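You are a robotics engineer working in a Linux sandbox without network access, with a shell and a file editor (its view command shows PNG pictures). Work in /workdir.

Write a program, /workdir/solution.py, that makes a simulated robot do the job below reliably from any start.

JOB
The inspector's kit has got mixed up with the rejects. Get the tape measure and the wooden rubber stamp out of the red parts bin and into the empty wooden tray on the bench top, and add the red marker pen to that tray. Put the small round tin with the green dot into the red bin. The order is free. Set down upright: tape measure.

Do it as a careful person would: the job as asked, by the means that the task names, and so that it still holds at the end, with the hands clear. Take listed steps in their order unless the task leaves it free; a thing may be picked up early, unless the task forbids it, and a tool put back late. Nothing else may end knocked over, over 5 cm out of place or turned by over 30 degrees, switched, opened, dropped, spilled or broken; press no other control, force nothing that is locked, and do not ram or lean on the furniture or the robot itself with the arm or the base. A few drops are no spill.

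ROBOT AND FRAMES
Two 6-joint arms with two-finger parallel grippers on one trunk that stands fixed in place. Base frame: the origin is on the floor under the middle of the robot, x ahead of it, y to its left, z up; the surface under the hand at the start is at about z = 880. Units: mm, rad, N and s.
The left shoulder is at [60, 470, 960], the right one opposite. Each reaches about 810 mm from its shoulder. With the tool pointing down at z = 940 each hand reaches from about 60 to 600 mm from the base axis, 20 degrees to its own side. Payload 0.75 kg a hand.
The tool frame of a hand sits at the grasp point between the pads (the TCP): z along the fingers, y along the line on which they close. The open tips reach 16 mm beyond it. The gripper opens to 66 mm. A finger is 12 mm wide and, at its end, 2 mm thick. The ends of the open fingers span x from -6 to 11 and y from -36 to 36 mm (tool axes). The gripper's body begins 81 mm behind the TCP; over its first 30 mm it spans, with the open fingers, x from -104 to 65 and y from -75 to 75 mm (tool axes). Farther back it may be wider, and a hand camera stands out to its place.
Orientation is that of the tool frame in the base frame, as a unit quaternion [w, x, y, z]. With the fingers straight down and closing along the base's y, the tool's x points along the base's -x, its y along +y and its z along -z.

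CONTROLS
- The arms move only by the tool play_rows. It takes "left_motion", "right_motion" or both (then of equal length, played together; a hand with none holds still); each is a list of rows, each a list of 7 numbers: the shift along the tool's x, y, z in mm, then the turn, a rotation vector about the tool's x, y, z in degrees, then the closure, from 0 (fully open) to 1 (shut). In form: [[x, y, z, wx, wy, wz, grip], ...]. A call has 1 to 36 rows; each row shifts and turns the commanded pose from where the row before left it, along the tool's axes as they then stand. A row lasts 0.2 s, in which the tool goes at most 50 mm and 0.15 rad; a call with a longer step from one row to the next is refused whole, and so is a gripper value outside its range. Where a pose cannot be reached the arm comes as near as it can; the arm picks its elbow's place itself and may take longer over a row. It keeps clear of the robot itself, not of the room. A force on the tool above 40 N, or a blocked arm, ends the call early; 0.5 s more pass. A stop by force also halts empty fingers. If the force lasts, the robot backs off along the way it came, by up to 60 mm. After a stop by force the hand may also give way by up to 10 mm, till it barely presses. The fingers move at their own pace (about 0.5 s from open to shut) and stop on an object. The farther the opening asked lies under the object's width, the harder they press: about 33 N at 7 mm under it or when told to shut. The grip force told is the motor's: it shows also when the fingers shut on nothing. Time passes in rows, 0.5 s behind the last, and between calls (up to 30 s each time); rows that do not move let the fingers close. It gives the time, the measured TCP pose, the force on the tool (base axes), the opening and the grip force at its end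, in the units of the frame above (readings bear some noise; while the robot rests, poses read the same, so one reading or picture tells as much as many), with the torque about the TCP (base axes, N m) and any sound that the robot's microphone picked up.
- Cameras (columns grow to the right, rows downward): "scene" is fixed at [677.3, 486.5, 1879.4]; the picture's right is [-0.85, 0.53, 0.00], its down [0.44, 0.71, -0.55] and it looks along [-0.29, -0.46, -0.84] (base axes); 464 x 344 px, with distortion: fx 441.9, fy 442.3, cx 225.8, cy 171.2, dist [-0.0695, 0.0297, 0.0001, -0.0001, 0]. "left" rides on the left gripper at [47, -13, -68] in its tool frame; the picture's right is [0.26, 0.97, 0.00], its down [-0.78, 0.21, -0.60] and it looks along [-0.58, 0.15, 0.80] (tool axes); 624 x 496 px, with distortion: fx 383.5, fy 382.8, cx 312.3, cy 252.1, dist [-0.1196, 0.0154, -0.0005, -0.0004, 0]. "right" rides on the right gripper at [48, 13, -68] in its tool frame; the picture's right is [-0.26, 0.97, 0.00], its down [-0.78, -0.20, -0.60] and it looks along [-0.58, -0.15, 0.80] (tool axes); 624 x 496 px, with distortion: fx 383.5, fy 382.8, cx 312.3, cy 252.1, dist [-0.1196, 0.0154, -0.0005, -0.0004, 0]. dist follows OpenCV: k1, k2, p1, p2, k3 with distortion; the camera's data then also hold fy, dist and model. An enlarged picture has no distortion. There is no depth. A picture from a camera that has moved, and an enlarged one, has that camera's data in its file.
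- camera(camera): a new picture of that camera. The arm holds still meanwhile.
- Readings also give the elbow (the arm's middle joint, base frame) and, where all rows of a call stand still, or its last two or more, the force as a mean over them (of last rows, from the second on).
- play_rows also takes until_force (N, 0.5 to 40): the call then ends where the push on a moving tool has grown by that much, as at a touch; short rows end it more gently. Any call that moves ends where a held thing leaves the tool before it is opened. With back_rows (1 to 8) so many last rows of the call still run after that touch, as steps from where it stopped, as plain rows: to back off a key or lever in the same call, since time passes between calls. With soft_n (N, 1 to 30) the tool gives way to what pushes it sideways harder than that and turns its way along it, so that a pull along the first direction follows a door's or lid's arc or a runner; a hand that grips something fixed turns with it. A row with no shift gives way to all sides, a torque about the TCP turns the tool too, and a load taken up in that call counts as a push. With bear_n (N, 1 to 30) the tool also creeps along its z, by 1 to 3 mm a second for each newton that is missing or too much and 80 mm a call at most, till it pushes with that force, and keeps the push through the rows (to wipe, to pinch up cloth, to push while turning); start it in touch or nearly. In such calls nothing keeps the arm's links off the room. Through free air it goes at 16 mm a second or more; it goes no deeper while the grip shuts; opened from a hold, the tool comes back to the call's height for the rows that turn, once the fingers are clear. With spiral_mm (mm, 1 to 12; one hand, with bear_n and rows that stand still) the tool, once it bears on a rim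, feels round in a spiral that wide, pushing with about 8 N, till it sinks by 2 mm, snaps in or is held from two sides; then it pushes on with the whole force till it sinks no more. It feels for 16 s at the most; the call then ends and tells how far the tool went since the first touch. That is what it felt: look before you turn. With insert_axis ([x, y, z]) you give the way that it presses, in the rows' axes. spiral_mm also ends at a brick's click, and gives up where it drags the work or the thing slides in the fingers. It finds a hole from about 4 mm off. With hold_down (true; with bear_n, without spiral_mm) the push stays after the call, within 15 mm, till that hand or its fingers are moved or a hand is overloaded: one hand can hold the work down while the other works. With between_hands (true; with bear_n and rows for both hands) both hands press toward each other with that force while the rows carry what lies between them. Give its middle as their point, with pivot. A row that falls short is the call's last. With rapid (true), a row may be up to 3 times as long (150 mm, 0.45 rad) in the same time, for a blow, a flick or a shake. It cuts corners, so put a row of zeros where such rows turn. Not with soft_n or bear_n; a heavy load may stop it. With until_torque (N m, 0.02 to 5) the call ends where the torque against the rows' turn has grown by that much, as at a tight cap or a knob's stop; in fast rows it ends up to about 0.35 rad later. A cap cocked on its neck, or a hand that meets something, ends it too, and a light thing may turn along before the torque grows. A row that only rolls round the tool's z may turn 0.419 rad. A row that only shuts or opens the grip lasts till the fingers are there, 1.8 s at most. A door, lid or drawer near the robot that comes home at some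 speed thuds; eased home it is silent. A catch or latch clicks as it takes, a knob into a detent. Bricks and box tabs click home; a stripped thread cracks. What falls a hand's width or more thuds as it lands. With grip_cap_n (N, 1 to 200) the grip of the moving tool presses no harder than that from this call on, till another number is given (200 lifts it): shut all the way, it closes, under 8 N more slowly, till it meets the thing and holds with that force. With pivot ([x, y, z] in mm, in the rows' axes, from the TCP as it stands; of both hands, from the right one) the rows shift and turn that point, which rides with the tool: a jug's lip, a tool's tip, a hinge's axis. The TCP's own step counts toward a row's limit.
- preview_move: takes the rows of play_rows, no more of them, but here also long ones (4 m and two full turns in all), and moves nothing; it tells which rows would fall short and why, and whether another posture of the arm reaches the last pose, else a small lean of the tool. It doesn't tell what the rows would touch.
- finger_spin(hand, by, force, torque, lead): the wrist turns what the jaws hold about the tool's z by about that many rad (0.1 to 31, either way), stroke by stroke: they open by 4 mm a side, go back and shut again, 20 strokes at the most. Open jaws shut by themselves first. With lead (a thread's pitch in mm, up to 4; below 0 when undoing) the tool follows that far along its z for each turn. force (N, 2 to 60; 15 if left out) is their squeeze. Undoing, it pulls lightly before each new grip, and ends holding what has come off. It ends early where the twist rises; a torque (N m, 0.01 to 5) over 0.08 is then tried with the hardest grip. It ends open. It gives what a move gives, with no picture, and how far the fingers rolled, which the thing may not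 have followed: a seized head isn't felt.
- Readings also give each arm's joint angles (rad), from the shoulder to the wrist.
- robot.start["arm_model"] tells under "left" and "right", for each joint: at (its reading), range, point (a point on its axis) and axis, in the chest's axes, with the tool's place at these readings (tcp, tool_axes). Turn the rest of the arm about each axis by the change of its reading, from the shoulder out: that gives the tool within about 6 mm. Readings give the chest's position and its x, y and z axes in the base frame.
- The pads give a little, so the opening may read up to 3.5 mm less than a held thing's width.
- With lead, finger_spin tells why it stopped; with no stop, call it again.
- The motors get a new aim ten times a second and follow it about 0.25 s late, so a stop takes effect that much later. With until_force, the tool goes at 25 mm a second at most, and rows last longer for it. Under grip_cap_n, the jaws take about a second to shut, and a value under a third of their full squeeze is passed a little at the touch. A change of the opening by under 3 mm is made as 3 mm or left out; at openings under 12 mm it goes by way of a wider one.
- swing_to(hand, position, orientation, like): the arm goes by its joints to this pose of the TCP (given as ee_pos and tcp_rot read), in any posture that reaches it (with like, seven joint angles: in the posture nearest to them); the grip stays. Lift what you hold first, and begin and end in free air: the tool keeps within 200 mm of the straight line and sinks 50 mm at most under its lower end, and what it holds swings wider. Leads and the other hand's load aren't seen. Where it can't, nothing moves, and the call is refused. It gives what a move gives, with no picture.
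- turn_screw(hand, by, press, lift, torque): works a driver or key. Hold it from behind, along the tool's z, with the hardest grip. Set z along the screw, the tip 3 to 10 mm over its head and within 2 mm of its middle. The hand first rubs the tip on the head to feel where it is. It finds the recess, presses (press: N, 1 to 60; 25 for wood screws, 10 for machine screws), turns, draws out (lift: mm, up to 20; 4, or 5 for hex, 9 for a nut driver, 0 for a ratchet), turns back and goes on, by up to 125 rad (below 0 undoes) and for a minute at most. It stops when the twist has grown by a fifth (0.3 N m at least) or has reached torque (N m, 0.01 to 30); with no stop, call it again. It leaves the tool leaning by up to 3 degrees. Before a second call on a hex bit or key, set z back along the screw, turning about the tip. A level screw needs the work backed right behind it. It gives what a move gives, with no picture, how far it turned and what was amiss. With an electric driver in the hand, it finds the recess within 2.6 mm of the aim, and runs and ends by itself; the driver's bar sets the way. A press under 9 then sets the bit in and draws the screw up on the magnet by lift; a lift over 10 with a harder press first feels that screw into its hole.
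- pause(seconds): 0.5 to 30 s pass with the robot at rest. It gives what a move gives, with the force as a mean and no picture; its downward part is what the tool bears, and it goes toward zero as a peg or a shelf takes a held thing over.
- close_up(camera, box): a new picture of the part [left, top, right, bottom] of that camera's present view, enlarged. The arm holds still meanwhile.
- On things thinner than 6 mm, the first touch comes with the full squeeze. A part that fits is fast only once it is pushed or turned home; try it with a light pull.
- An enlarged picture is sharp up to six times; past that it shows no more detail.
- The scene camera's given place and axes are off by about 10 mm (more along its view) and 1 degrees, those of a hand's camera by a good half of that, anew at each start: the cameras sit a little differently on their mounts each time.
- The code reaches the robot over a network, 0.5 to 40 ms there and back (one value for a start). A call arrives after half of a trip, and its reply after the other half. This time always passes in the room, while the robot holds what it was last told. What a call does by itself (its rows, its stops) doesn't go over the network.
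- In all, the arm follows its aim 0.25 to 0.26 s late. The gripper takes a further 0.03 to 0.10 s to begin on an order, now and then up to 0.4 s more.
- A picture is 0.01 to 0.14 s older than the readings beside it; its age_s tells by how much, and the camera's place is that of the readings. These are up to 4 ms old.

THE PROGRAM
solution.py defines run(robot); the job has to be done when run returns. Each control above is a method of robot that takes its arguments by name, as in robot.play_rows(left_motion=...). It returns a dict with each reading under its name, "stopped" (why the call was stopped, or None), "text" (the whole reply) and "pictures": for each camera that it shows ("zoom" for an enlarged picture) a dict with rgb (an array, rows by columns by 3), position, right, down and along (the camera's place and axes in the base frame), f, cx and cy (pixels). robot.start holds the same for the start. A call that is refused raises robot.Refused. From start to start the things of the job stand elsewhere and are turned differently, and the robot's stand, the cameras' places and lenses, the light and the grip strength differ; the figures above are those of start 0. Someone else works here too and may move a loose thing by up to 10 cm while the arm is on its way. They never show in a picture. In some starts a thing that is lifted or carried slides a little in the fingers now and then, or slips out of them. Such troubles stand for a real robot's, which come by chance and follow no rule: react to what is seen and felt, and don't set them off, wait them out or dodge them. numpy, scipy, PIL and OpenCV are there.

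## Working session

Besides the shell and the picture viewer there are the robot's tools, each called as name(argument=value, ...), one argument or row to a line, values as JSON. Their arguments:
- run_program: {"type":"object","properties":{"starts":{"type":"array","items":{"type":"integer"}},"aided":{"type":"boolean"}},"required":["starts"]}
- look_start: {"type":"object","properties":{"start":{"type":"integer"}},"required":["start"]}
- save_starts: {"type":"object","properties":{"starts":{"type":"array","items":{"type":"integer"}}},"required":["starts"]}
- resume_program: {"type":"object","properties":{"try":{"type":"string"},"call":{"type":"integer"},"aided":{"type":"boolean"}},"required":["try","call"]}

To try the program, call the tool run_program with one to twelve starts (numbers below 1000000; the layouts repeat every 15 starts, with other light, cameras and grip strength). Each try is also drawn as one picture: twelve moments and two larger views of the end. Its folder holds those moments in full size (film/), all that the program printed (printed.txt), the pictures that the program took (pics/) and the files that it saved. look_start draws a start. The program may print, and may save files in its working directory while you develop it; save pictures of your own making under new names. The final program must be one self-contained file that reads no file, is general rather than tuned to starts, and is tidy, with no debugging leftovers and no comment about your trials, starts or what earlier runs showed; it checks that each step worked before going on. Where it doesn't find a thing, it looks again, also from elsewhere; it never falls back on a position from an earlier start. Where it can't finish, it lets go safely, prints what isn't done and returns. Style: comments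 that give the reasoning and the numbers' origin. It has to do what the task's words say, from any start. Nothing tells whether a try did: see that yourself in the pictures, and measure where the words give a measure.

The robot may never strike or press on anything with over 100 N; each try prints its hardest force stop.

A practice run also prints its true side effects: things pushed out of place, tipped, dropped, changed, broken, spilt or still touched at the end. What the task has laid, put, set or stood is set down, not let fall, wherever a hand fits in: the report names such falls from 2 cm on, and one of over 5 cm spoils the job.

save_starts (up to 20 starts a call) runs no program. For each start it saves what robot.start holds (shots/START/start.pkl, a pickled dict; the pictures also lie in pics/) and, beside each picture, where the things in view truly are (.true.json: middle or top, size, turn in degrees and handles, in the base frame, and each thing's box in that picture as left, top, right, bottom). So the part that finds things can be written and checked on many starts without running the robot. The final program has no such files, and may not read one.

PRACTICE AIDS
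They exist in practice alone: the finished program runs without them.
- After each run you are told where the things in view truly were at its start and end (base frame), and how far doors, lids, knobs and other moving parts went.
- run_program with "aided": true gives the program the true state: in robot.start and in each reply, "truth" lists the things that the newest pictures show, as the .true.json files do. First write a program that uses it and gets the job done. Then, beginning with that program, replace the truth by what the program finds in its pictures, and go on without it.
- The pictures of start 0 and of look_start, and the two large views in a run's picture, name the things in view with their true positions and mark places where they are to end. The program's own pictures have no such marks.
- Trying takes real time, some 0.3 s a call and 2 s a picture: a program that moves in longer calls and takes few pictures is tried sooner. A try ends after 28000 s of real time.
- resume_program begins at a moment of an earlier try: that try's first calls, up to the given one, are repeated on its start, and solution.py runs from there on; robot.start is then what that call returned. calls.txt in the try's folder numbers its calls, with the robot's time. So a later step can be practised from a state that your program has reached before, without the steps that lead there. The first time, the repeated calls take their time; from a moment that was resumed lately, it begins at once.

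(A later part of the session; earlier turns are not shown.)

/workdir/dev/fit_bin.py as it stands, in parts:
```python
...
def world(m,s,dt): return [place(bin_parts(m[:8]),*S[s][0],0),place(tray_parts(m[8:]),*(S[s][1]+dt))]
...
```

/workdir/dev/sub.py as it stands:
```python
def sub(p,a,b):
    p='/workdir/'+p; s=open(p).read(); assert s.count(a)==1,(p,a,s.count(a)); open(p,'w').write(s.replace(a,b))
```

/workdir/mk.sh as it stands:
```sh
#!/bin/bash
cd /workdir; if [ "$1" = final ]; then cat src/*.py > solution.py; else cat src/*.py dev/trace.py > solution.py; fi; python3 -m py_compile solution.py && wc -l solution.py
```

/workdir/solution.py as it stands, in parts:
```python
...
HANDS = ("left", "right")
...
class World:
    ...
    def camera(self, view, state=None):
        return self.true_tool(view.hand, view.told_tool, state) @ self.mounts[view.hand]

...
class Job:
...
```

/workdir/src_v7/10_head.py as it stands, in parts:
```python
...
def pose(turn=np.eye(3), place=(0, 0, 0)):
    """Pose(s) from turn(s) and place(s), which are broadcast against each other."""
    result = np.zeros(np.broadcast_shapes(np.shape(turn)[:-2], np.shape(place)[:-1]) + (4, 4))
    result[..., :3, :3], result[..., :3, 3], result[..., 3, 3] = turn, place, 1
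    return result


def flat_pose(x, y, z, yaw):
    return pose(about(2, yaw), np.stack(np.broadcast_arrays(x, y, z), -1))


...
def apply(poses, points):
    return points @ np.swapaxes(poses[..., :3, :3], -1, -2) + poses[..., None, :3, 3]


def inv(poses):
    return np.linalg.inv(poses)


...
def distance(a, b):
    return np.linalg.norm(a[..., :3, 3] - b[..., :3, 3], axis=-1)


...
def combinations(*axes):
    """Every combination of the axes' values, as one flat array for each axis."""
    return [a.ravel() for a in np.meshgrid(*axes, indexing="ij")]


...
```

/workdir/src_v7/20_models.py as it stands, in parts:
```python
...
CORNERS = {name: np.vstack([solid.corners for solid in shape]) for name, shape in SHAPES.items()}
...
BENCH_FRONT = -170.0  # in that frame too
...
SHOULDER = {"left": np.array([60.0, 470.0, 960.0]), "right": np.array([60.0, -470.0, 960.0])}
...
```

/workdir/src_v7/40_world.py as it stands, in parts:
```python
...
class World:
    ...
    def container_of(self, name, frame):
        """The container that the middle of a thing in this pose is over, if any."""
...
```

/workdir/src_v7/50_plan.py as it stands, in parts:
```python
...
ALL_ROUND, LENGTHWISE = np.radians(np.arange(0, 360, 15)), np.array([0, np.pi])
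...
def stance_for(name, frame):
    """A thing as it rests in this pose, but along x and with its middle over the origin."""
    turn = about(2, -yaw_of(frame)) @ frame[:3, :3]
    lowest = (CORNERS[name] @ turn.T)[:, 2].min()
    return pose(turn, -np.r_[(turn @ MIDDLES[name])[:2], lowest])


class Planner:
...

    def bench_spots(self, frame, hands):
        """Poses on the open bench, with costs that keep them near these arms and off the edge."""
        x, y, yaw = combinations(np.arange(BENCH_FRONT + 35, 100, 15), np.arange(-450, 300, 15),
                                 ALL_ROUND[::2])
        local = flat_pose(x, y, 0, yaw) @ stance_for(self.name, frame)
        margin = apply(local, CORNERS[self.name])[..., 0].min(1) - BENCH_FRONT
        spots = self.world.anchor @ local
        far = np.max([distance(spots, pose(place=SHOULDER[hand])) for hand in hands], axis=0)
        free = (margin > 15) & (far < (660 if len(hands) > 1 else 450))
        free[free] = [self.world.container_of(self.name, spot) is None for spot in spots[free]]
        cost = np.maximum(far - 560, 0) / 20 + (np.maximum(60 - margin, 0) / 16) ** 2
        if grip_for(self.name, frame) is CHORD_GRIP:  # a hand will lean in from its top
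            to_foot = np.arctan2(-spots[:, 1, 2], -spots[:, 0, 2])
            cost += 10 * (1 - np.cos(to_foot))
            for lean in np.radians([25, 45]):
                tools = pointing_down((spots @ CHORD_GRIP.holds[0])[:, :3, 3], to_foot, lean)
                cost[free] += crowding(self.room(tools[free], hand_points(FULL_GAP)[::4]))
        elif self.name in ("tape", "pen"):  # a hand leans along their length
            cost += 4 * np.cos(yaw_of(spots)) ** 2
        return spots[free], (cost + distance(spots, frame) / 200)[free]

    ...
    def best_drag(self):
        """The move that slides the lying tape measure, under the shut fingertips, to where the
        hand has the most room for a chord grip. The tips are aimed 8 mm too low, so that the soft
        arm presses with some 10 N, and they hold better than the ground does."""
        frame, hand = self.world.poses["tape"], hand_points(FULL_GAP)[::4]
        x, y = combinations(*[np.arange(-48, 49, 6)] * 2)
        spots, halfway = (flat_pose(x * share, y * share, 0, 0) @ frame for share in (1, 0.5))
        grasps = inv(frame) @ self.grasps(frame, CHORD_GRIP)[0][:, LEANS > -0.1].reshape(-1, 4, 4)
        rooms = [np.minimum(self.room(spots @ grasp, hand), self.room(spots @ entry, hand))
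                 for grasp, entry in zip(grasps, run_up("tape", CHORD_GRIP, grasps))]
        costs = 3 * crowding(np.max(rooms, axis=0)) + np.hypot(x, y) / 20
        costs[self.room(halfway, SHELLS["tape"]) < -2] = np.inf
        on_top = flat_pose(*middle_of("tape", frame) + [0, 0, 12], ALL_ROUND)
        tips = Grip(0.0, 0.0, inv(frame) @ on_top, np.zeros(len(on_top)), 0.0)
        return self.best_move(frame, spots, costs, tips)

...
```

run_program(
  starts=[300,309],
  aided=true,
)

```text
start 300: the program ran to its end; ended at 449 s after 235 calls; force stops 2, the hardest at 40 N; side effects: none; picture: runs/039_start300/film.png
truly, at the start (base frame, mm): tape measure middle [380.0, 70.0, 917.0], turned -90.0 degrees; wooden tray top [449.0, -99.0, 884.0], turned 91.0 degrees; rubber stamp middle [465.0, 70.0, 923.0], turned -90.0 degrees; marker pen middle [453.0, -427.0, 889.0], turned 83.0 degrees; green-dot desiccant tin middle [296.0, 277.0, 887.0], turned -125.0 degrees; bench scale tare button middle [561.0, 370.0, 944.0], slid to -0.0 (shut 0.0, open 2.0); brass cartridge middle [592.0, -560.0, 893.0], turned 3.0 degrees; brass cartridge middle [614.0, -560.0, 893.0], turned 3.0 degrees; right bench drawer middle [399.0, -450.0, 752.0], slid to 0.0 (shut 0.0, open 360.0); left bench drawer middle [399.0, 450.0, 752.0], slid to 0.0 (shut 0.0, open 360.0); brass cartridge middle [592.0, -300.0, 897.0], turned 3.0 degrees; metal frame middle [700.0, -300.0, 1045.0], turned -90.0 degrees; brass cartridge middle [635.0, -560.0, 893.0], turned 3.0 degrees; lot card middle [600.0, 640.0, 881.0], turned -90.0 degrees; brass cartridge middle [614.0, -300.0, 897.0], turned 3.0 degrees; brass cartridge middle [657.0, -560.0, 893.0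], turned 3.0 degrees
truly, at the end (base frame, mm): tape measure middle [394.0, -69.0, 922.0], turned -179.0 degrees; wooden tray top [450.0, -99.0, 884.0], turned 91.0 degrees; rubber stamp middle [483.0, -74.0, 928.0], turned 178.0 degrees; marker pen middle [448.0, -115.0, 897.0], turned -179.0 degrees; green-dot desiccant tin middle [411.0, 52.0, 891.0], turned -125.0 degrees; reject bin top [417.0, 72.0, 884.0], turned -90.0 degrees; bench scale tare button middle [561.0, 370.0, 944.0], slid to -0.0 (shut 0.0, open 2.0); brass cartridge middle [592.0, -300.0, 897.0], turned 3.0 degrees; brass cartridge middle [592.0, -560.0, 893.0], turned 3.0 degrees; left bench drawer middle [399.0, 450.0, 752.0], slid to 0.0 (shut 0.0, open 360.0); brass cartridge middle [614.0, -560.0, 893.0], turned 3.0 degrees; right bench drawer middle [399.0, -450.0, 752.0], slid to 0.0 (shut 0.0, open 360.0); metal frame middle [700.0, -300.0, 1045.0], turned -90.0 degrees; brass cartridge middle [614.0, -300.0, 897.0], turned 3.0 degrees; brass cartridge middle [635.0, -300.0, 897.0], turned 3.0 degrees; brass cartridge middle [635.0, -560.0, 893.0], turned 3.0 degrees
truly, parts that move: bench scale tare button slides from 0 (shut) to 2 (open) mm: -0 at the start, -0 to -0 on the way, -0 at the end; right bench drawer slides from 0 (shut) to 360 (open) mm: 0 at the start, 0 to 0 on the way, 0 at the end; left bench drawer slides from 0 (shut) to 360 (open) mm: 0 at the start, 0 to 0 on the way, 0 at the end

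start 309: the program ran to its end; ended at 381 s after 197 calls; force stops 8, the hardest at 40 N; side effects: none; picture: runs/039_start309/film.png
truly, at the start (base frame, mm): tape measure middle [380.0, 120.0, 917.0], turned -90.0 degrees; wooden tray top [420.0, -80.0, 884.0], turned -90.0 degrees; rubber stamp middle [465.0, 120.0, 923.0], turned -90.0 degrees; marker pen middle [355.0, -263.0, 889.0], turned -64.0 degrees; green-dot desiccant tin middle [315.0, 301.0, 887.0], turned -176.0 degrees; empty wooden tray middle [420.0, -80.0, 893.0], turned -90.0 degrees; bench scale tare button middle [561.0, 420.0, 944.0], slid to -0.0 (shut 0.0, open 2.0); reject bin middle [420.0, 120.0, 942.0], turned -90.0 degrees; left bench drawer middle [399.0, 500.0, 752.0], slid to 0.0 (shut 0.0, open 360.0)
truly, at the end (base frame, mm): tape measure middle [431.0, -61.0, 922.0], turned -1.0 degrees; wooden tray top [420.0, -80.0, 884.0], turned -90.0 degrees; rubber stamp middle [343.0, -55.0, 928.0], turned 178.0 degrees; marker pen middle [427.0, -103.0, 898.0], turned 1.0 degrees; green-dot desiccant tin middle [414.0, 93.0, 891.0], turned 168.0 degrees; reject bin top [420.0, 120.0, 884.0], turned -90.0 degrees; bench scale tare button middle [561.0, 420.0, 944.0], slid to -0.0 (shut 0.0, open 2.0); brass cartridge middle [592.0, -510.0, 893.0], turned 3.0 degrees; brass cartridge middle [614.0, -510.0, 893.0], turned 3.0 degrees; reject bin middle [420.0, 120.0, 942.0], turned -90.0 degrees; right bench drawer middle [399.0, -400.0, 752.0], slid to 0.0 (shut 0.0, open 360.0); brass cartridge middle [635.0, -510.0, 893.0], turned 3.0 degrees; left bench drawer middle [399.0, 500.0, 752.0], slid to 0.0 (shut 0.0, open 360.0); brass cartridge middle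 [592.0, -250.0, 897.0], turned 3.0 degrees; brass cartridge middle [657.0, -510.0, 893.0], turned 3.0 degrees; metal frame middle [700.0, -250.0, 1045.0], turned -90.0 degrees
truly, parts that move: bench scale tare button slides from 0 (shut) to 2 (open) mm: -0 at the start, -0 to -0 on the way, -0 at the end; left bench drawer slides from 0 (shut) to 360 (open) mm: 0 at the start, 0 to 0 on the way, 0 at the end; right bench drawer slides from 0 (shut) to 360 (open) mm: 0 at the start, 0 to 0 on the way, 0 at the end
the tin is not where it was
```

```bash
cd /workdir; cat dev/trace.py | head -90; grep camera runs/038_start300/calls.txt | sed -n 14,50p | tr '\n' ';'; ls runs/038_start300/pics | grep png | sed -n 14,60p | tr '\n' ' '
```

```text
# ======================================================================= DEV ONLY
import pickle as _pk, time as _time, traceback as _tb, os as _os
_TN={'tape':'tape','stamp':'stamp','pen':'marker','tin':'desiccant','bin':'reject bin','tray':'empty wooden'}
_log=open('trace.txt','w'); _calls=[]; _state={'n':0,'truth':{},'pic':0}
np.set_printoptions(suppress=True,linewidth=220,precision=1)
def _say(*a): print(f"[{_state['n']}]",*a,file=_log,flush=True)
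def _desc(t): return f"{t[:3,3].round(1)} yaw{(np.degrees(np.arctan2(t[1,1],t[0,1]))+90)%360-180:.0f} lean{-np.degrees(np.arcsin(t[2,0])):.0f} side{np.degrees(np.arcsin(t[2,1])):.0f}"
def _inhand(t,r):
    for h,a in _state.get('arms',{}).items():
        if a.carrying and _TN[a.carrying.name] in t['name'] and h+'_ee_pos' in r:
            T=a.world.true_tool(h,told_pose(r,h))@inv(a.carrying.grasp); m=middle_of(a.carrying.name,T)
            return ['| held-model',(np.array(t['centre'])-m).round(),f"tilt {np.degrees(np.arccos(min(T[2,2],1))):.0f} gap {r[h+'_finger_gap']}"]
    return []
_wrapped_job=Job.__init__
def _jinit(s,r): _wrapped_job(s,r); _state['arms']=s.arms
Job.__init__=_jinit
class _Robot:
    def __init__(s,r): s.r=r; s.start=r.start; s.Refused=r.Refused; _calls.append(('start',None,r.start))
    def __getattr__(s,k):
        def f(**kw):
            _state['n']+=1; r=getattr(s.r,k)(**kw); _calls.append((k,kw,r))
            if r.get('stopped'): _say('STOPPED',r['stopped'][:110])
            for l in r['text'].split('\n'):
                if not any(l.startswith(p) for p in('time','left_','right_','chest','left joints','right joints','stops so far','stopped in')) and l.strip() and k!='camera': _say('TEXT',l[:200])
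            if r.get('truth'):
                for t in r['truth']:
                    for n,key in _TN.items():
                        if key in t['name'] and 'centre' in t:
                            v=(t['centre'],t['yaw'],t['tilt'],t['foot_top_z'][0])
                            if _state['truth'].get(n)!=v: _say('   TRUTH',n,*v,*_inhand(t,r))
                            _state['truth'][n]=v
            return r
        return f
def _wrap(cls,name,before=None,after=None):
    old=getattr(cls,name)
    def new(s,*a,**k):
        if before: before(s,*a,**k)
        try: r=old(s,*a,**k)
        except Setback as e:
            if not getattr(e,'told',0): _say('SETBACK',name,e); e.told=1
            raise
        if after: after(s,r,*a,**k)
        return r
    setattr(cls,name,new)
def _flush():
    if 'view' not in _state: return
    v,w,n=_state.pop('view'); im=((255*np.clip(v.rgb[:,:,::-1]/255.,0,1)**0.7).astype(np.uint8)*v.valid[...,None]).copy()
    for name,f in _state.get('poses',{}).items():
        for u in v.project(v.outline(bodies_of(name,f),4)[0]): cv2.circle(im,tuple(np.round(u).astype(int).tolist()),1,(0,255,0),-1)
    cv2.putText(im,f'{n} {v.hand}',(8,26),0,0.9,(0,255,255),2); _os.makedirs('ov',exist_ok=True); cv2.imwrite(f'ov/{n:04d}.jpg',im)
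def _looked(s,v):
    _flush(); w=s.world; _state['view']=(v,w,_state['n']); _state['poses']=dict(w.poses); fit=getattr(w,'fit',np.zeros(1))
    _say('look',s.hand,_desc(s.tool),f'gap {s.gap} n={len(fit)} med={np.median(abs(fit)) if len(fit) else 0:.2f}',*[f"{n} {w.poses[n][:2,3].round(1)} {np.degrees(yaw_of(w.poses[n])):.0f}" if n in w.poses else 'NO '+n for n in LANDMARKS])
    pk=[(_state['n'],s.hand,s.gap,_pk.dumps({**{k:x for k,x in vars(w).items() if k not in('best','first_pictures')},'told':s.told,'carrying':s.carrying and (s.carrying.cost,s.carrying.name,s.carrying.hand,s.carrying.grasp,s.carrying.spot),'truth':dict(_state['truth'])}))]; _calls.append(('world',pk,None))
def _sighted(s,r,v,name,*a,**k):
    f=s.poses.get(name); _state['poses']=dict(s.poses)
    if r: _say('   sight',name,middle_of(name,f).round(1),f'{np.degrees(yaw_of(f)):.0f} tilt {np.degrees(np.arccos(min(f[2,2],1))):.0f}',_state.pop('q',''),_state.pop('found',''))
    elif f is None: _say('   missing',name)
    _state.pop('q',''); _state.pop('found','')
_wrap(Arm,'look',after=_looked); _wrap(World,'sight',after=_sighted)
_wrap(World,'refine',after=lambda s,r,*a:_state.setdefault('q',f'q{r.quality:.2f} s{r.share:.2f}'))
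_wrap(World,'find',after=lambda s,r,*a:_state.update(found=f'FOUND q{r.quality:.2f}' if r.frame is not None else ''))
_wrap(World,'has_moved',after=lambda s,r,v,n:r and _say('MOVED',n))
_wrap(World,'enter_landmark',after=lambda s,r,v,nm,*a:(_say('landmarks',*[f"{n} {s.poses[n][:2,3].round(1)} {np.degrees(yaw_of(s.poses[n])):.0f}" for n in LANDMARKS if n in s.poses]),_state.pop('q',''),_state.pop('found','')))
_wrap(Arm,'reach',lambda s,*a,**k:_state.update(m=_state['n']),lambda s,r,p,*a,**k:_say('move',s.hand,_desc(p[-1]),'err',(s.tool[:3,3]-p[-1][:3,3]).round(1),f"{np.degrees(angle_between(s.tool,p[-1])):.1f}deg calls {_state['n']-_state['m']} gap {s.gap} F",np.round(s.readings[s.hand+'_contact_force'])))
_wrap(Arm,'set_opening',after=lambda s,r,o:_say('opening',s.hand,o,'->',s.gap,s.readings[s.hand+'_finger_force']))
_wrap(Job,'pick'); _wrap(Job,'drag',lambda s,m:_say('=== DRAG')); _wrap(Job,'home_in',lambda s,m:_say('=== PICK',m.name,m.hand,f'cost {m.cost:.0f} z{apply(m.grasp,PAD[None])[0,2]:.0f} spot',m.spot[:3,3])); _wrap(Job,'put',lambda s,h:_say('=== PUT',h))
_wrap(Arm,'touch_down',after=lambda s,r,g,*a:(_say('touch',s.hand,'err',(s.tool[:3,3]-g[:3,3]).round(1),f"{np.degrees(angle_between(s.tool,g)):.1f}deg"),))
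_wrap(Job,'free_hands'); _wrap(Job,'next_move'); _wrap(Job,'wind_up',lambda s:_say('=== END')); _wrap(Job,'look_from')
_run=run
def run(robot):
    t=_time.time()
    try: _run(_Robot(robot))
    except Exception: _say(_tb.format_exc()); print(_tb.format_exc()[-600:])
    finally:
        _flush(); _say('end',round(_time.time()-t),'s'); _pk.dump(_calls,open('calls.pkl','wb'))
84 206.1 s camera;92 215.4 s camera;101 231.2 s camera;105 268.5 s camera;107 274.9 s camera;110 285.7 s camera;115 323.4 s camera;117 329.0 s camera;120 339.8 s camera;123 376.4 s camera;125 381.8 s camera;127 388.8 s camera;135 401.6 s camera;143 421.9 s camera;150 448.1 s camera;155 470.5 s camera;167 496.4 s camera;170 525.4 s camera;173 532.7 s camera;182 547.2 s camera;186 580.5 s camera;190 618.0 s camera;192 626.4 s camera;195 649.4 s camera;202 664.6 s camera;209 684.2 s camera;224 700.6 s camera;228 713.7 s camera;233 720.4 s camera;243 742.9 s camera;247 779.5 s camera;249 785.5 s camera;253 794.9 s camera;259 807.8 s camera;276 826.4 s camera;282 846.3 s camera;284 848.2 s camera;066_left.png 075_left.png 091_left.png 104_right.png 112_right.png 123_right.png 128_right.png 130_right.png 134_right.png 140_right.png 142_right.png 146_right.png 150_right.png 152_right.png 154_right.png 163_right.png 172_right.png 180_right.png 186_right.png 199_right.png 203_right.png 206_right.png 215_right.png 220_right.png 225_right.png 227_right.png 231_right.png 238_right.png 246_right.png 261_right.png 265_right.png 271_right.png 281_right.png 286_right.png 288_right.png 292_right.png 298_right.png 316_right.png 322_left.png 324_left.png 326_left.png 336_left.png 343_left.png 355_left.png 361_right.png 368_right.png 376_right.png 
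```

```bash
cd /workdir; python3 - <<'E'
import cv2,glob,numpy as np
fs=sorted(glob.glob('runs/038_start300/pics/*.png'))
fs=[f for f in fs if 66<=int(f.split('/')[-1][:3])<=225]
ims=[]
for f in fs[:24]:
    im=cv2.imread(f); im=(255*(im/255.)**0.7).astype(np.uint8); im=cv2.resize(im,(374,298)); cv2.putText(im,f.split('/')[-1][:-4],(5,20),0,0.7,(0,255,255),2); ims.append(im)
while len(ims)%4: ims.append(np.zeros_like(ims[0]))
cv2.imwrite('viz/m300.jpg',np.vstack([np.hstack(ims[i:i+4]) for i in range(0,len(ims),4)]))
E
sed -n 55,86p runs/038_start300/calls.txt | tr '\n' ';'
```

```text
55 133.8 s play_rows;56 136.9 s play_rows;57 139.8 s play_rows;58 142.4 s play_rows;59 143.3 s play_rows;60 143.3 s camera;61 145.7 s play_rows;62 146.6 s play_rows;63 147.5 s play_rows;64 148.5 s play_rows;65 149.4 s play_rows;66 150.3 s play_rows;67 151.2 s play_rows;68 152.1 s play_rows;69 153.1 s play_rows;70 154.2 s play_rows;71 157.2 s play_rows;72 158.1 s play_rows;73 159.2 s play_rows;74 159.2 s camera;75 184.3 s play_rows;76 187.1 s play_rows;77 188.0 s play_rows;78 195.7 s play_rows;79 197.0 s play_rows;80 201.1 s play_rows;81 202.1 s play_rows;82 205.2 s play_rows;83 206.1 s play_rows;84 206.1 s camera;85 208.1 s play_rows;86 210.2 s play_rows;
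```

View /workdir/viz/m300.jpg

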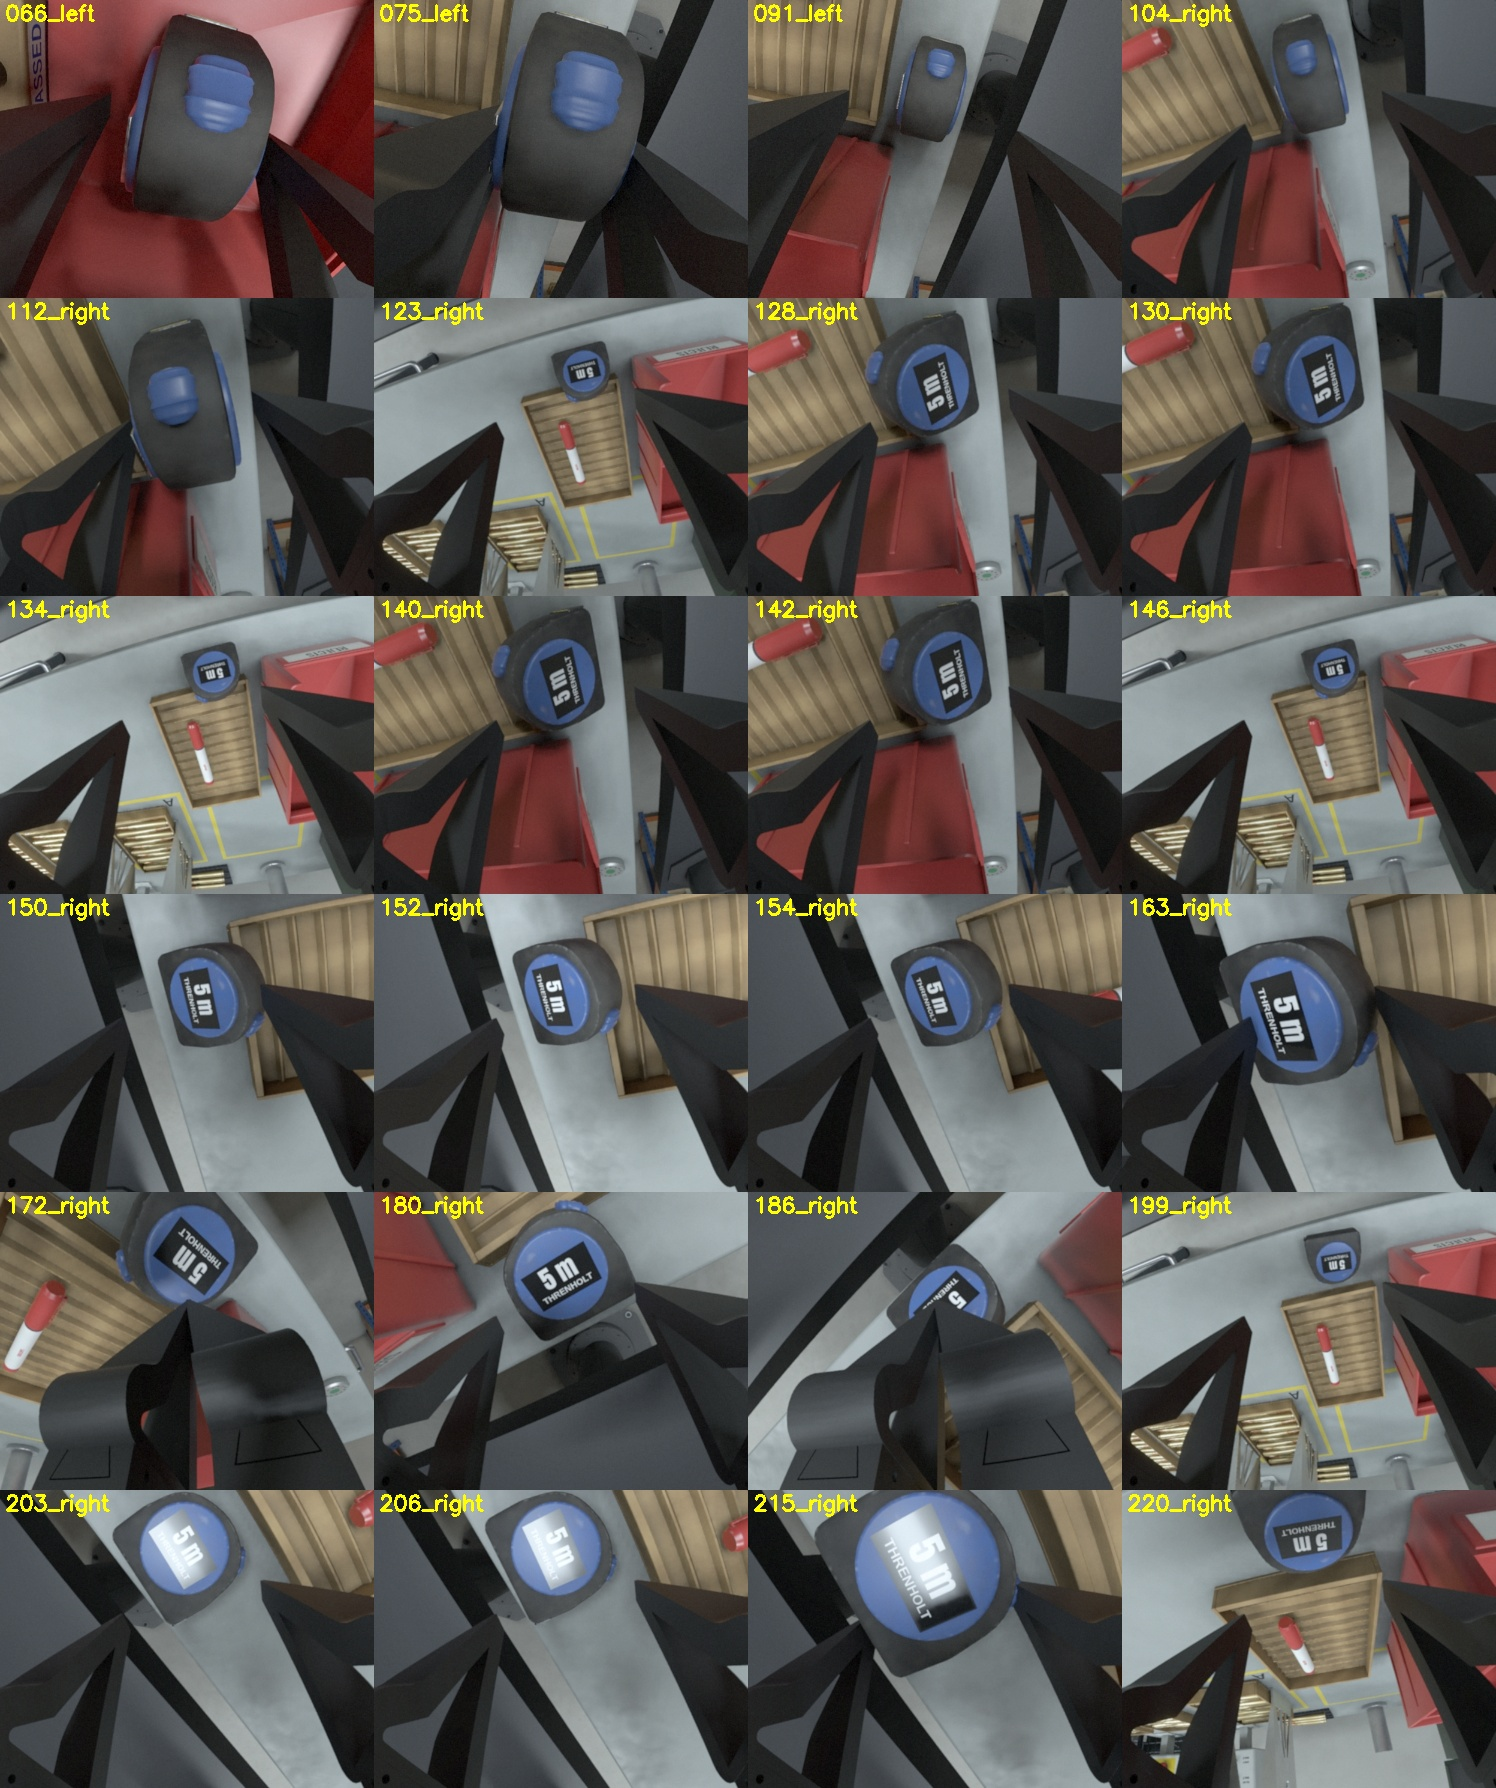

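```bash
cd /workdir; PYTHONPATH=dev python3 - <<'E'
from sub import sub
f='src/50_plan.py'
sub(f,'''    def bench_spots(self, frame, hands):
        """Poses on the open bench, with costs that keep them near these arms and off the edge."""
        x, y, yaw = combinations(np.arange(BENCH_FRONT + 35, 100, 15), np.arange(-450, 300, 15),
                                 ALL_ROUND[::2])
        local = flat_pose(x, y, 0, yaw) @ stance_for(self.name, frame)
        margin = apply(local, CORNERS[self.name])[..., 0].min(1) - BENCH_FRONT
        spots = self.world.anchor @ local
        far = np.max([distance(spots, pose(place=SHOULDER[hand])) for hand in hands], axis=0)
        free = (margin > 15) & (far < (660 if len(hands) > 1 else 450))
        free[free] = [self.world.container_of(self.name, spot) is None for spot in spots[free]]
        cost = np.maximum(far - 560, 0) / 20 + (np.maximum(60 - margin, 0) / 16) ** 2
''','''    def brink(self, spots):
        """The cost of leaving the thing this near to the bench's edge, over which it may topple."""
        local = apply(inv(self.world.anchor) @ spots, CORNERS[self.name])
        margin = local[..., 0].min(1) - BENCH_FRONT
        return np.where(margin > 15, (np.maximum(60 - margin, 0) / 16) ** 2, np.inf)

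    def bench_spots(self, frame, hands):
        """Poses on the open bench, with costs that keep them near these arms and off the edge."""
        x, y, yaw = combinations(np.arange(BENCH_FRONT + 35, 100, 15), np.arange(-450, 300, 15),
                                 ALL_ROUND[::2])
        spots = self.world.anchor @ flat_pose(x, y, 0, yaw) @ stance_for(self.name, frame)
        far = np.max([distance(spots, pose(place=SHOULDER[hand])) for hand in hands], axis=0)
        cost = np.maximum(far - 560, 0) / 20 + self.brink(spots)
        free = (cost < np.inf) & (far < (660 if len(hands) > 1 else 450))
        free[free] = [self.world.container_of(self.name, spot) is None for spot in spots[free]]
''')
sub(f,'''+ np.hypot(x, y) / 20
''','''+ self.brink(spots) + np.hypot(x, y) / 20
''')
E
awk 'length>100{print FILENAME": "FNR}' src/*.py; grep -n "BENCH_FRONT" src/20_models.py; ls dev; sed -n 92,104p runs/038_start300/calls.txt | tr '\n' ';'; cat dev/exp2.py | head -60
```

```text
70:BENCH_FRONT = -170.0  # in that frame too
__pycache__
a1.py
a10.py
a11.py
a2.py
a3.py
a4.py
a5.py
a6.py
a7.py
a8.py
a9.py
armrows.pkl
cat.py
common.py
ds.py
e1.py
e10.py
e11.py
e12.py
e13.py
e14.py
e2.py
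e2p.py
e2r.py
e3.py
e4.py
e5.py
e6.py
e7.py
e8.py
e9.py
exp1.py
exp2.py
fit_bin.py
fit_finger.py
fit_kin.py
fit_kin2.py
lib.py
obs.pkl
oldmount.py
ov.py
ov2.py
poses.pkl
rel.py
res10.pkl
res_find.pkl
res_moved.pkl
res_old.pkl
res_track_find.pkl
res_track_neg.pkl
res_track_neg_find.pkl
sl.py
sub.py
t1.py
t10.py
t11.py
t12.py
t13.py
t14.py
t15.py
t16.py
t17.py
t18.py
t19.py
t2.py
t20.py
t21.py
t3.py
t30.py
t31.py
t32.py
t4.py
t40.py
t41.py
t42.py
t5.py
t50.py
t51.py
t52.py
t53.py
t6.py
t60.py
t61.py
t62.py
t63.py
t7.py
t8.py
t9.py
tr.sh
trace.py
vis.py
worlds.pkl
92 215.4 s camera;93 217.3 s play_rows;94 218.9 s play_rows;95 221.0 s play_rows;96 222.1 s play_rows;97 224.6 s play_rows;98 225.8 s play_rows;99 227.5 s play_rows;100 231.2 s play_rows;101 231.2 s camera;102 264.6 s play_rows;103 267.6 s play_rows;104 268.5 s play_rows;
# ---- DEV: staged drop of one thing while it is carried
import fcntl as _fc, json as _js
with open('/tmp/drops.json','r+') as _f:
    _fc.flock(_f,_fc.LOCK_EX); _all=_js.load(_f); _DROP=_all.pop(0) if _all else None
    _f.seek(0); _f.truncate(); _js.dump(_all,_f)
_play=Arm.play; _dstate={'done':False}
def _dplay(s,steps):
    m=s.carrying
    if _DROP and m and not _dstate['done'] and m.name==_DROP[0] and len(steps)>3:
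        mode,val=_DROP[1:]
        start=s.aim@inv(reduce(np.matmul,steps)); p0=_dstate.setdefault('p0',s.told[:3,3].copy()); a=start; cut=None
        for j,st in enumerate(steps[:34]):
            a=a@st; d=a[:3,3]-p0
            if (mode=='up' and d[2]>val) or (mode=='across' and np.hypot(*d[:2])>val): cut=j; break
        if cut is not None:
            _dstate['done']=True; steps=(steps+[np.eye(4)]*3)[:cut+3]
            rows=[[*t[:3,3].tolist(),*np.degrees(rotvec(t[:3,:3])).tolist(),1.0 if j<cut else float(max(0,1-(m.grip.width+12)/66))] for j,t in enumerate(steps)]
            r=s.robot.play_rows(**{s.hand+'_motion':rows[:36]}); s.aim=start@reduce(np.matmul,steps)
            if r['stopped']: s.readings=r; s.aim=s.told
            s.readings=s.robot.play_rows(**{s.hand+'_motion':[[0]*6+[1.0]]*5})
            _say('STAGED DROP',_DROP); print('staged drop',_DROP); return 'staged drop'
    return _play(s,steps)
Arm.play=_dplay
```

```bash
cd /workdir; cat > dev/resume.py <<'E'

# ---- DEV: begin from a resumed moment
_w2=Job.__init__
def _j2(s,r):
    st=dict(r.play_rows(left_motion=[[0]*7]*3, right_motion=[[0]*7]*3))
    st['pictures']={h:r.camera(camera=h)['pictures'][h] for h in HANDS}; r.start=st
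    _w2(s,r); s.world.lost['tape']=flat_pose(310,-60,880,0); s.world.unsettled.add('tape')
Job.__init__=_j2
E
./mk.sh && cat dev/resume.py >> solution.py
```

```text
1867 solution.py
```

resume_program(
  try="038_start300",
  call=101,
  aided=true,
)

```text
start 300: the program ran to its end; ended at 612 s after 152 calls; force stops 7, the hardest at 40 N; side effects: tape measure tipped; picture: runs/040_start300/film.png
truly, at the start (base frame, mm): tape measure middle [380.0, 70.0, 917.0], turned -90.0 degrees; wooden tray top [449.0, -99.0, 884.0], turned 91.0 degrees; rubber stamp middle [465.0, 70.0, 923.0], turned -90.0 degrees; marker pen middle [453.0, -427.0, 889.0], turned 83.0 degrees; green-dot desiccant tin middle [296.0, 277.0, 887.0], turned -125.0 degrees; bench scale tare button middle [561.0, 370.0, 944.0], slid to -0.0 (shut 0.0, open 2.0); brass cartridge middle [592.0, -560.0, 893.0], turned 3.0 degrees; brass cartridge middle [614.0, -560.0, 893.0], turned 3.0 degrees; right bench drawer middle [399.0, -450.0, 752.0], slid to 0.0 (shut 0.0, open 360.0); left bench drawer middle [399.0, 450.0, 752.0], slid to 0.0 (shut 0.0, open 360.0); brass cartridge middle [592.0, -300.0, 897.0], turned 3.0 degrees; metal frame middle [700.0, -300.0, 1045.0], turned -90.0 degrees; brass cartridge middle [635.0, -560.0, 893.0], turned 3.0 degrees; lot card middle [600.0, 640.0, 881.0], turned -90.0 degrees; brass cartridge middle [614.0, -300.0, 897.0], turned 3.0 degrees; brass cartridge middle [657.0, -560.0, 893.0], turned 3.0 degrees
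truly, at the end (base frame, mm): tape measure middle [299.0, -68.0, 910.0], turned -89.0 degrees; wooden tray top [452.0, -99.0, 884.0], turned 91.0 degrees; rubber stamp middle [390.0, -88.0, 928.0], turned -171.0 degrees; marker pen middle [448.0, -119.0, 898.0], turned -179.0 degrees; green-dot desiccant tin middle [408.0, 46.0, 891.0], turned 109.0 degrees; reject bin top [414.0, 70.0, 884.0], turned -90.0 degrees; bench scale tare button middle [561.0, 370.0, 944.0], slid to -0.0 (shut 0.0, open 2.0); brass cartridge middle [592.0, -560.0, 893.0], turned 3.0 degrees; brass cartridge middle [592.0, -300.0, 897.0], turned 3.0 degrees; brass cartridge middle [614.0, -560.0, 893.0], turned 3.0 degrees; right bench drawer middle [399.0, -450.0, 752.0], slid to 0.0 (shut 0.0, open 360.0); metal frame middle [700.0, -300.0, 1045.0], turned -90.0 degrees; left bench drawer middle [399.0, 450.0, 752.0], slid to 0.0 (shut 0.0, open 360.0); brass cartridge middle [635.0, -560.0, 893.0], turned 3.0 degrees; brass cartridge middle [614.0, -300.0, 897.0], turned 3.0 degrees; brass cartridge middle [635.0, -300.0, 897.0], turned 3.0 degrees
truly, parts that move: bench scale tare button slides from 0 (shut) to 2 (open) mm: -0 at the start, -0 to -0 on the way, -0 at the end; right bench drawer slides from 0 (shut) to 360 (open) mm: 0 at the start, 0 to 0 on the way, 0 at the end; left bench drawer slides from 0 (shut) to 360 (open) mm: 0 at the start, 0 to 0 on the way, 0 at the end
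the tape measure is not where it was
the tape measure lies otherwise than planned for
the tape measure lies otherwise than planned for
the tape measure is not between the fingers
Not done: the tape measure was not seen in its place in the tray.
```

```bash
cd /workdir; grep "===\|SETBACK\|TRUTH tape\|sight tape\|missing tape\|look " runs/040_start300/trace.txt | cut -c1-150 | head -90
```

```text
[1]    TRUTH tape [306.0, -74.0, 913.0] -89.0 54 880.0
[5] look right [ 257.2  -82.6 1140. ] yaw-0 lean0 side1 gap 66.0 n=1 med=0.00 NO bin NO tray
[9] look left [ 318.2  419.3 1151.5] yaw-75 lean3 side-1 gap 65.7 n=1 med=0.00 bin [438.6  71.1] 4 NO tray
[11] look right [ 327.9 -457.  1151.5] yaw72 lean-0 side-3 gap 66.0 n=1 med=0.00 bin [424.5  65.8] 2 tray [ 458.9 -101.8] 2
[11]    sight tape [308.7 -54.8 897.5] 50 tilt 90 q0.00 s0.98 FOUND q1.57
[14] look left [ 350.4   87.7 1132.7] yaw-2 lean3 side-4 gap 65.7 n=1 med=0.00 bin [419.3  67.1] -0 tray [ 452.8 -101.9] 2
[14] === PICK stamp left cost 26 z58 spot [386.4 -87.8 889. ]
[18] look left [ 456.4   68.9 1005.2] yaw-179 lean-25 side-0 gap 65.7 n=1 med=0.00 bin [419.3  67.1] -0 tray [ 452.8 -101.9] 2
[23] look left [457.3  65.6 950.2] yaw-180 lean-25 side-0 gap 49.5 n=1 med=0.00 bin [419.3  67.1] -0 tray [ 452.8 -101.9] 2
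[25] === PUT left
[31] look left [ 390.1  -78.4 1000.7] yaw92 lean-29 side-2 gap 26.4 n=1 med=0.00 bin [422.5  68.2] 0 tray [ 453.1 -102.6] 1
[42] look left [ 383.   -81.1 1001.5] yaw106 lean-27 side-1 gap 26.4 n=1 med=0.00 bin [422.8  67.4] -0 tray [ 453.6 -102.6] 1
[50]    TRUTH tape [306.0, -74.0, 913.0] -89.0 55 880.0
[56] look left [ 389.4  -79.2 1005.8] yaw106 lean-29 side-1 gap 66.0 n=1 med=0.00 bin [422.7  67.1] -0 tray [ 453.8 -102.8] 1
[56]    missing tape
[63] look right [ 259.2  -95.2 1128.8] yaw0 lean-1 side0 gap 66.0 n=1 med=0.00 bin [423.9  68.4] -0 tray [ 456.2 -101.1] 1
[63]    sight tape [299.  -76.  913.5] 91 tilt 0 q1.78 s1.00 FOUND q1.78
[63] === PICK tape right cost 16 z39 spot [473.9 -84.9 889. ]
[68] look right [298.6 -70.  984.2] yaw91 lean0 side-0 gap 66.0 n=1 med=0.00 bin [425.1  68.1] -0 tray [ 456.9 -101.2] 1
[68]    sight tape [311.  -75.  913.5] 90 tilt 0 q1.83 s0.99 
[71] look right [311.8 -70.4 984.7] yaw90 lean0 side-0 gap 66.0 n=1 med=0.00 bin [425.   67.9] -0 tray [ 456.7 -101.3] 1
[71]    missing tape
[71] SETBACK home_in the tape measure is not where it was
[74] look right [ 259.5  -94.4 1131.4] yaw0 lean-0 side-0 gap 66.0 n=1 med=0.00 bin [424.6  68. ] -0 tray [ 456.7 -101.3] 1
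[74]    sight tape [305.  -75.5 913.5] -101 tilt 0 q1.59 s1.00 FOUND q1.59
[74] === PICK tape right cost 24 z39 spot [474.4 -85.1 889. ]
[77] look right [305.4 -69.4 985.6] yaw80 lean-0 side0 gap 66.0 n=1 med=0.00 bin [424.7  67.7] -0 tray [ 456.3 -101.5] 1
[77]    sight tape [310.8 -72.5 913.5] -50 tilt 0 q0.00 s1.00 FOUND q1.42
[77] SETBACK home_in the tape measure lies otherwise than planned for
[77] === PICK tape right cost 31 z39 spot [485.9 -77.1 889. ]
[81] look right [313.5 -78.9 983.7] yaw-50 lean-15 side-1 gap 66.0 n=1 med=0.00 bin [424.4  67.3] -0 tray [ 456.4 -101.8] 1
[81]    sight tape [311.  -77.5 913.5] 93 tilt 0 q0.00 s0.97 FOUND q1.89
[81] SETBACK home_in the tape measure lies otherwise than planned for
[81] === PICK tape right cost 31 z39 spot [474.2 -85.6 889. ]
[86] look right [310.2 -73.3 982.1] yaw93 lean0 side0 gap 66.0 n=1 med=0.00 bin [424.5  67.1] -0 tray [ 456.1 -101.9] 1
[86]    sight tape [310.5 -76.  913.5] 89 tilt 0 q1.71 s1.00 
[89]    TRUTH tape [305.0, -74.0, 912.0] -89.0 56 880.0
[90]    TRUTH tape [299.0, -74.0, 910.0] -89.0 61 880.0
[91] look right [310.5 -72.9 931.1] yaw89 lean0 side0 gap 57.9 n=1 med=0.00 bin [424.7  67.1] -0 tray [ 456.1 -101.9] 1
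[91]    sight tape [304.9 -75.9 897.5] -91 tilt 90 q1.52 s0.95 FOUND q2.02
[91] SETBACK pick the tape measure is not between the fingers
[92]    TRUTH tape [299.0, -68.0, 910.0] -89.0 61 880.0
[97] look right [ 259.1    6.3 1132.8] yaw-90 lean-13 side6 gap 66.0 n=1 med=0.00 bin [424.9  67.2] -0 tray [ 456.  -101.9] 1
[97]    sight tape [301.9 -73.3 897.5] -87 tilt 90 q1.67 s0.95 FOUND q1.76
[99] look right [ 258.7  -96.  1135.8] yaw0 lean-0 side0 gap 66.0 n=1 med=0.00 bin [424.2  67.1] -0 tray [ 455.9 -102.2] 1
[99]    sight tape [306.9 -71.1 897.5] -90 tilt 90 q2.03 s1.00 FOUND q2.02
[101] look right [ 294.3 -150.5 1135. ] yaw90 lean0 side0 gap 66.0 n=1 med=0.00 bin [424.6  67.3] -0 tray [ 456.4 -101.6] 1
[101]    sight tape [302.9 -69.1 897.5] -90 tilt 90 q1.70 s0.97 FOUND q1.73
[103] look right [ 258.5    9.7 1136.6] yaw-91 lean-14 side7 gap 66.0 n=1 med=0.00 bin [424.7  67. ] -0 tray [ 456.2 -101.9] 1
[103]    sight tape [300.9 -73.1 897.5] -89 tilt 90 q1.67 s0.96 FOUND q1.74
[105] look right [ 258.7  -92.5 1135.6] yaw-0 lean-1 side0 gap 66.0 n=1 med=0.00 bin [424.1  67. ] -0 tray [ 456.  -102.1] 1
[105]    sight tape [306.4 -70.3 897.5] -88 tilt 90 q2.03 s1.00 FOUND q2.08
[105] === PICK tin left cost 4 z8 spot [417.9  43.1 884. ]
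[112] look left [303.9 271.1 953. ] yaw30 lean15 side-0 gap 66.0 n=1 med=0.00 bin [424.1  67. ] -0 tray [ 456.  -102.1] 1
[114] look left [304.6 274.8 954. ] yaw30 lean15 side-0 gap 66.0 n=1 med=0.00 bin [424.1  67. ] -0 tray [ 456.  -102.1] 1
[119] look left [305.  275.9 899.8] yaw30 lean15 side0 gap 66.0 n=1 med=0.00 bin [424.1  67. ] -0 tray [ 456.  -102.1] 1
[121] === PUT left
[128] look left [418.6  42.  936.2] yaw-90 lean15 side0 gap 49.5 n=1 med=0.00 bin [424.1  67. ] -0 tray [ 456.  -102.1] 1
[140] look left [419.6  43.1 967. ] yaw-90 lean16 side0 gap 65.7 n=1 med=0.00 bin [424.2  66.8] -0 tray [ 456.1 -102.3] 1
[143] look left [ 342.6   86.3 1137.1] yaw0 lean4 side-4 gap 65.7 n=1 med=0.00 bin [423.4  66.7] -0 tray [ 456.  -102.3] 1
[149] look right [ 376.8 -121.3 1136. ] yaw0 lean2 side2 gap 66.0 n=1 med=0.00 bin [423.5  67. ] -0 tray [ 456.1 -102.6] 1
[149] === END
```

```bash
cd /workdir; grep -n -B3 -A8 "^FALLEN" src/*.py | cut -c1-130; sed -n '/^class Matcher/,/^def blobs/p' src/35_find.py; grep -n "tape" src/20_models.py; cat dev/t63.py | head -40
```

```text
src/20_models.py-60-MIDDLES = {name: (corners.min(0) + corners.max(0)) / 2 for name, corners in CORNERS.items()}
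src/20_models.py-61-SHELLS = {name: np.vstack([solid.shell(9) for solid in shape]) for name, shape in SHAPES.items()}
src/20_models.py-62-# The ways in which a thing can come to rest after a fall, besides standing on its foot.
src/20_models.py:63:FALLEN = {"tape": [about(0, np.pi / 2), about(0, -np.pi / 2)],
src/20_models.py-64-          "stamp": [about(0, np.pi / 2), about(1, 1.88)],  # on the block's side; on its end
src/20_models.py-65-          "tin": [about(0, np.pi)]}
src/20_models.py-66-# The equipment along the back of the bench, as keep-out boxes in the frame of the bin.
src/20_models.py-67-EQUIPMENT = [Solid(box((111, 450), (50, 600), (0, 190))),  # green can, scale
src/20_models.py-68-             Solid(box((205, 450), (-470, -270), (0, 340))),  # metal frame
src/20_models.py-69-             Solid(box((150, 450), (-900, 50), (0, 45)))]  # filled trays
src/20_models.py-70-BENCH_FRONT = -170.0  # in that frame too
src/20_models.py-71-LANDMARKS = ("bin", "tray")
class Matcher:
    """Scores poses of a thing by painting its parts over the evidence in a window that reaches
    span mm beyond the given poses. The window has 200 cells along its longer side at the most."""

    def __init__(self, view, name, evidence, frames, span, hidden):
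        self.view, self.name = view, name
        self.splits = np.cumsum([len(solid.corners) for solid in SHAPES[name]])[:-1]
        self.colours = list(evidence)[::1 if frames[0][2, 2] > -0.9 else -1]  # the tin on its lid
        self.labels = [3 + self.colours.index(solid.colour) for solid in SHAPES[name]]
        pixels = view.project(apply(np.array(frames), CORNERS[name])).reshape(-1, 2)
        per_mm = view.f / max(view.in_camera(middle_of(name, frames[0]))[2], 60)
        margin, size = span * per_mm + 10, np.array(view.valid.shape[::-1])
        self.origin = np.clip(pixels.min(0) - margin, -size / 2, size)
        extent = np.clip(pixels.max(0) + margin, self.origin + 20, 1.5 * size) - self.origin
        self.scale = min(200 / extent.max(), 1.5)
        self.shape = tuple((extent[::-1] * self.scale).astype(int))
        # Layer 0 is unpainted. Layer 1 is a halo round the thing, where its main colour must end.
        # Layer 2 is its outline, which must lie on an edge within the shapes' error of 1.5 mm.
        # Layers 3 and 4 are its main and its second colour.
        main, second = (evidence[colour] for colour in self.colours)
        on_edge = np.exp(-(view.to_edge / (0.7 + 0.8 * per_mm + 0.7 / self.scale)) ** 2)
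        layers = np.array([
            cv2.warpAffine((layer * (view.free & ~hidden)).astype(np.float32),
                           np.c_[np.eye(2), -self.origin] * self.scale, self.shape[::-1]).ravel()
            for layer in (1, -np.maximum(main, 0), 2 * on_edge - 1, main, second)])
        self.seen, self.layers = layers[0], layers

    def paint(self, frame):
        """The cells that the thing covers in a pose, and the layer that each of them shows."""
        points = apply(frame, CORNERS[self.name])
        depths = np.split(self.view.in_camera(points)[:, 2], self.splits)
        rims = []
        for part, depth in zip(np.split(points, self.splits), depths):
            part = part if depth.min() > 12 else self.view.silhouette(part)
            pixels = -np.ones((1, 2)) * 999 if part is None else self.view.project(part)
            rims.append(cv2.convexHull(((pixels - self.origin) * self.scale * 8).astype(np.int32)))
        label = np.zeros(self.shape, np.uint8)
        cv2.polylines(label, rims, True, 1, thickness=10, shift=3)
        cv2.polylines(label, rims, True, 2, thickness=2, shift=3)
        for k in np.argsort([-depth.mean() for depth in depths]):
            cv2.fillConvexPoly(label, rims[k], self.labels[k], shift=3)
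        cells = np.flatnonzero(label)
        return cells, label.ravel()[cells]

    def score(self, frame):
        """The evidence for a pose. Each layer counts by its mean, so that a large shadow does
        not outweigh a small coloured part; only parts that are very small count less."""
        cells, labels = self.paint(frame)
        sums, sizes = (np.bincount(labels, w, 5) for w in (self.layers[labels, cells], None))
        sizes[3:] += sizes[3:].sum() // 8
        return sums / (sizes + 1) @ (0, 0.3, 0.5, 1, 0.7)

    def climb(self, frame, moves, step):
        """The best pose that is reached by the moves, each a function of pose and step."""
        best = self.score(frame)
        for _ in range(8):
            before = best
            for move in moves:
                for tried in (move(frame, step), move(frame, -step)):
                    score = self.score(tried)
                    if score > best:
                        frame, best = tried, score
                        break
            if best == before:
                break
        return best, frame

    def search(self, frames, moves, step, finest=0.5):
        """Climbs from the best few poses in ever finer steps, dropping half of them each time."""
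        frames = sorted(frames, key=self.score)[-8:]
        while step >= finest:
            climbed = sorted((self.climb(frame, moves, step) for frame in frames),
                             key=lambda result: -result[0])
            frames, step = [frame for _, frame in climbed[:(len(climbed) + 1) // 2]], step / 2
        return self.judge(frames[0])

    def judge(self, frame):
        """Whether the evidence bears a pose out, and what share of the thing is in sight. The
        limits lie between the means found at the things' places and those at empty places."""
        cells, labels = self.paint(frame)
        sums, seen, sizes = (np.bincount(labels, weights, 5) for weights in (
            self.layers[labels, cells], self.seen[cells], None))
        halo, edges, main, second = sums[1:] / (seen[1:] + 1)
        # The containers and the tin's dot are told by their colour alone. Its bare underside has
        # no second colour, and has to stand out from what is round it instead.
        if self.colours[0] in ("red", "wood", "dot"):
            quality = 2 * main
        else:
            quality = edges + main + (1.5 * halo if self.colours[0] == "metal" else second)
        quality *= main > -0.15 and second > -0.35
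        share = min(seen[3:].sum() / (sizes[3:].sum() + 1), 1.5 * seen[3] / (sizes[3] + 1))
        return Verdict(self.score(frame), frame, quality, share)


6:    """235 x 150 x 125, 3 mm walls that taper downward, the front (-x) cut down to 71."""
47:    "tape": [Solid(slab(TAPE_SIDE, (-16, 16)), "case"),
63:FALLEN = {"tape": [about(0, np.pi / 2), about(0, -np.pi / 2)],
72:LABELS = {"tape": "tape measure", "stamp": "rubber stamp", "pen": "marker pen", "tin": "tin"}
import re,glob,pickle,numpy as np
out=[]
for d in sorted(glob.glob('/workdir/runs/0[123]*')):
    if d[14:17]<'016' or not glob.glob(d+'/trace.txt'): continue
    L=open(d+'/trace.txt').read().splitlines()
    try: C=[c for c in pickle.load(open(d+'/calls.pkl','rb')) if c[0]!='world']
    except Exception: continue
    name=None; stage=0
    for l in L:
        if '=== PICK' in l: name=l.split()[3]; stage=0
        elif '===' in l or 'SETBACK' in l: name=None
        elif name and ' opening ' in l and stage==0: stage=1
        elif name and ' move ' in l and stage==1: stage=2
        elif name and ' move ' in l and stage==2:
            m=re.match(r'\[(\d+)\] move (\w+) .*err \[(.*?)\].*calls (\d+)',l); n,h,k=int(m[1]),m[2],int(m[4]); e=np.array(m[3].split(),float)
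            z=lambda i:C[i][2][h+'_ee_pos'][2]
            out.append((round(z(n-k+1)-z(n)+e[2],1),e[2],k,name,d[14:],n)); stage=3
A=np.array([o[0] for o in out]); print(len(A),np.percentile(A,(0,1,50,90,99,100)))
for o in sorted(out)[::-1][:9]: print(o)
```

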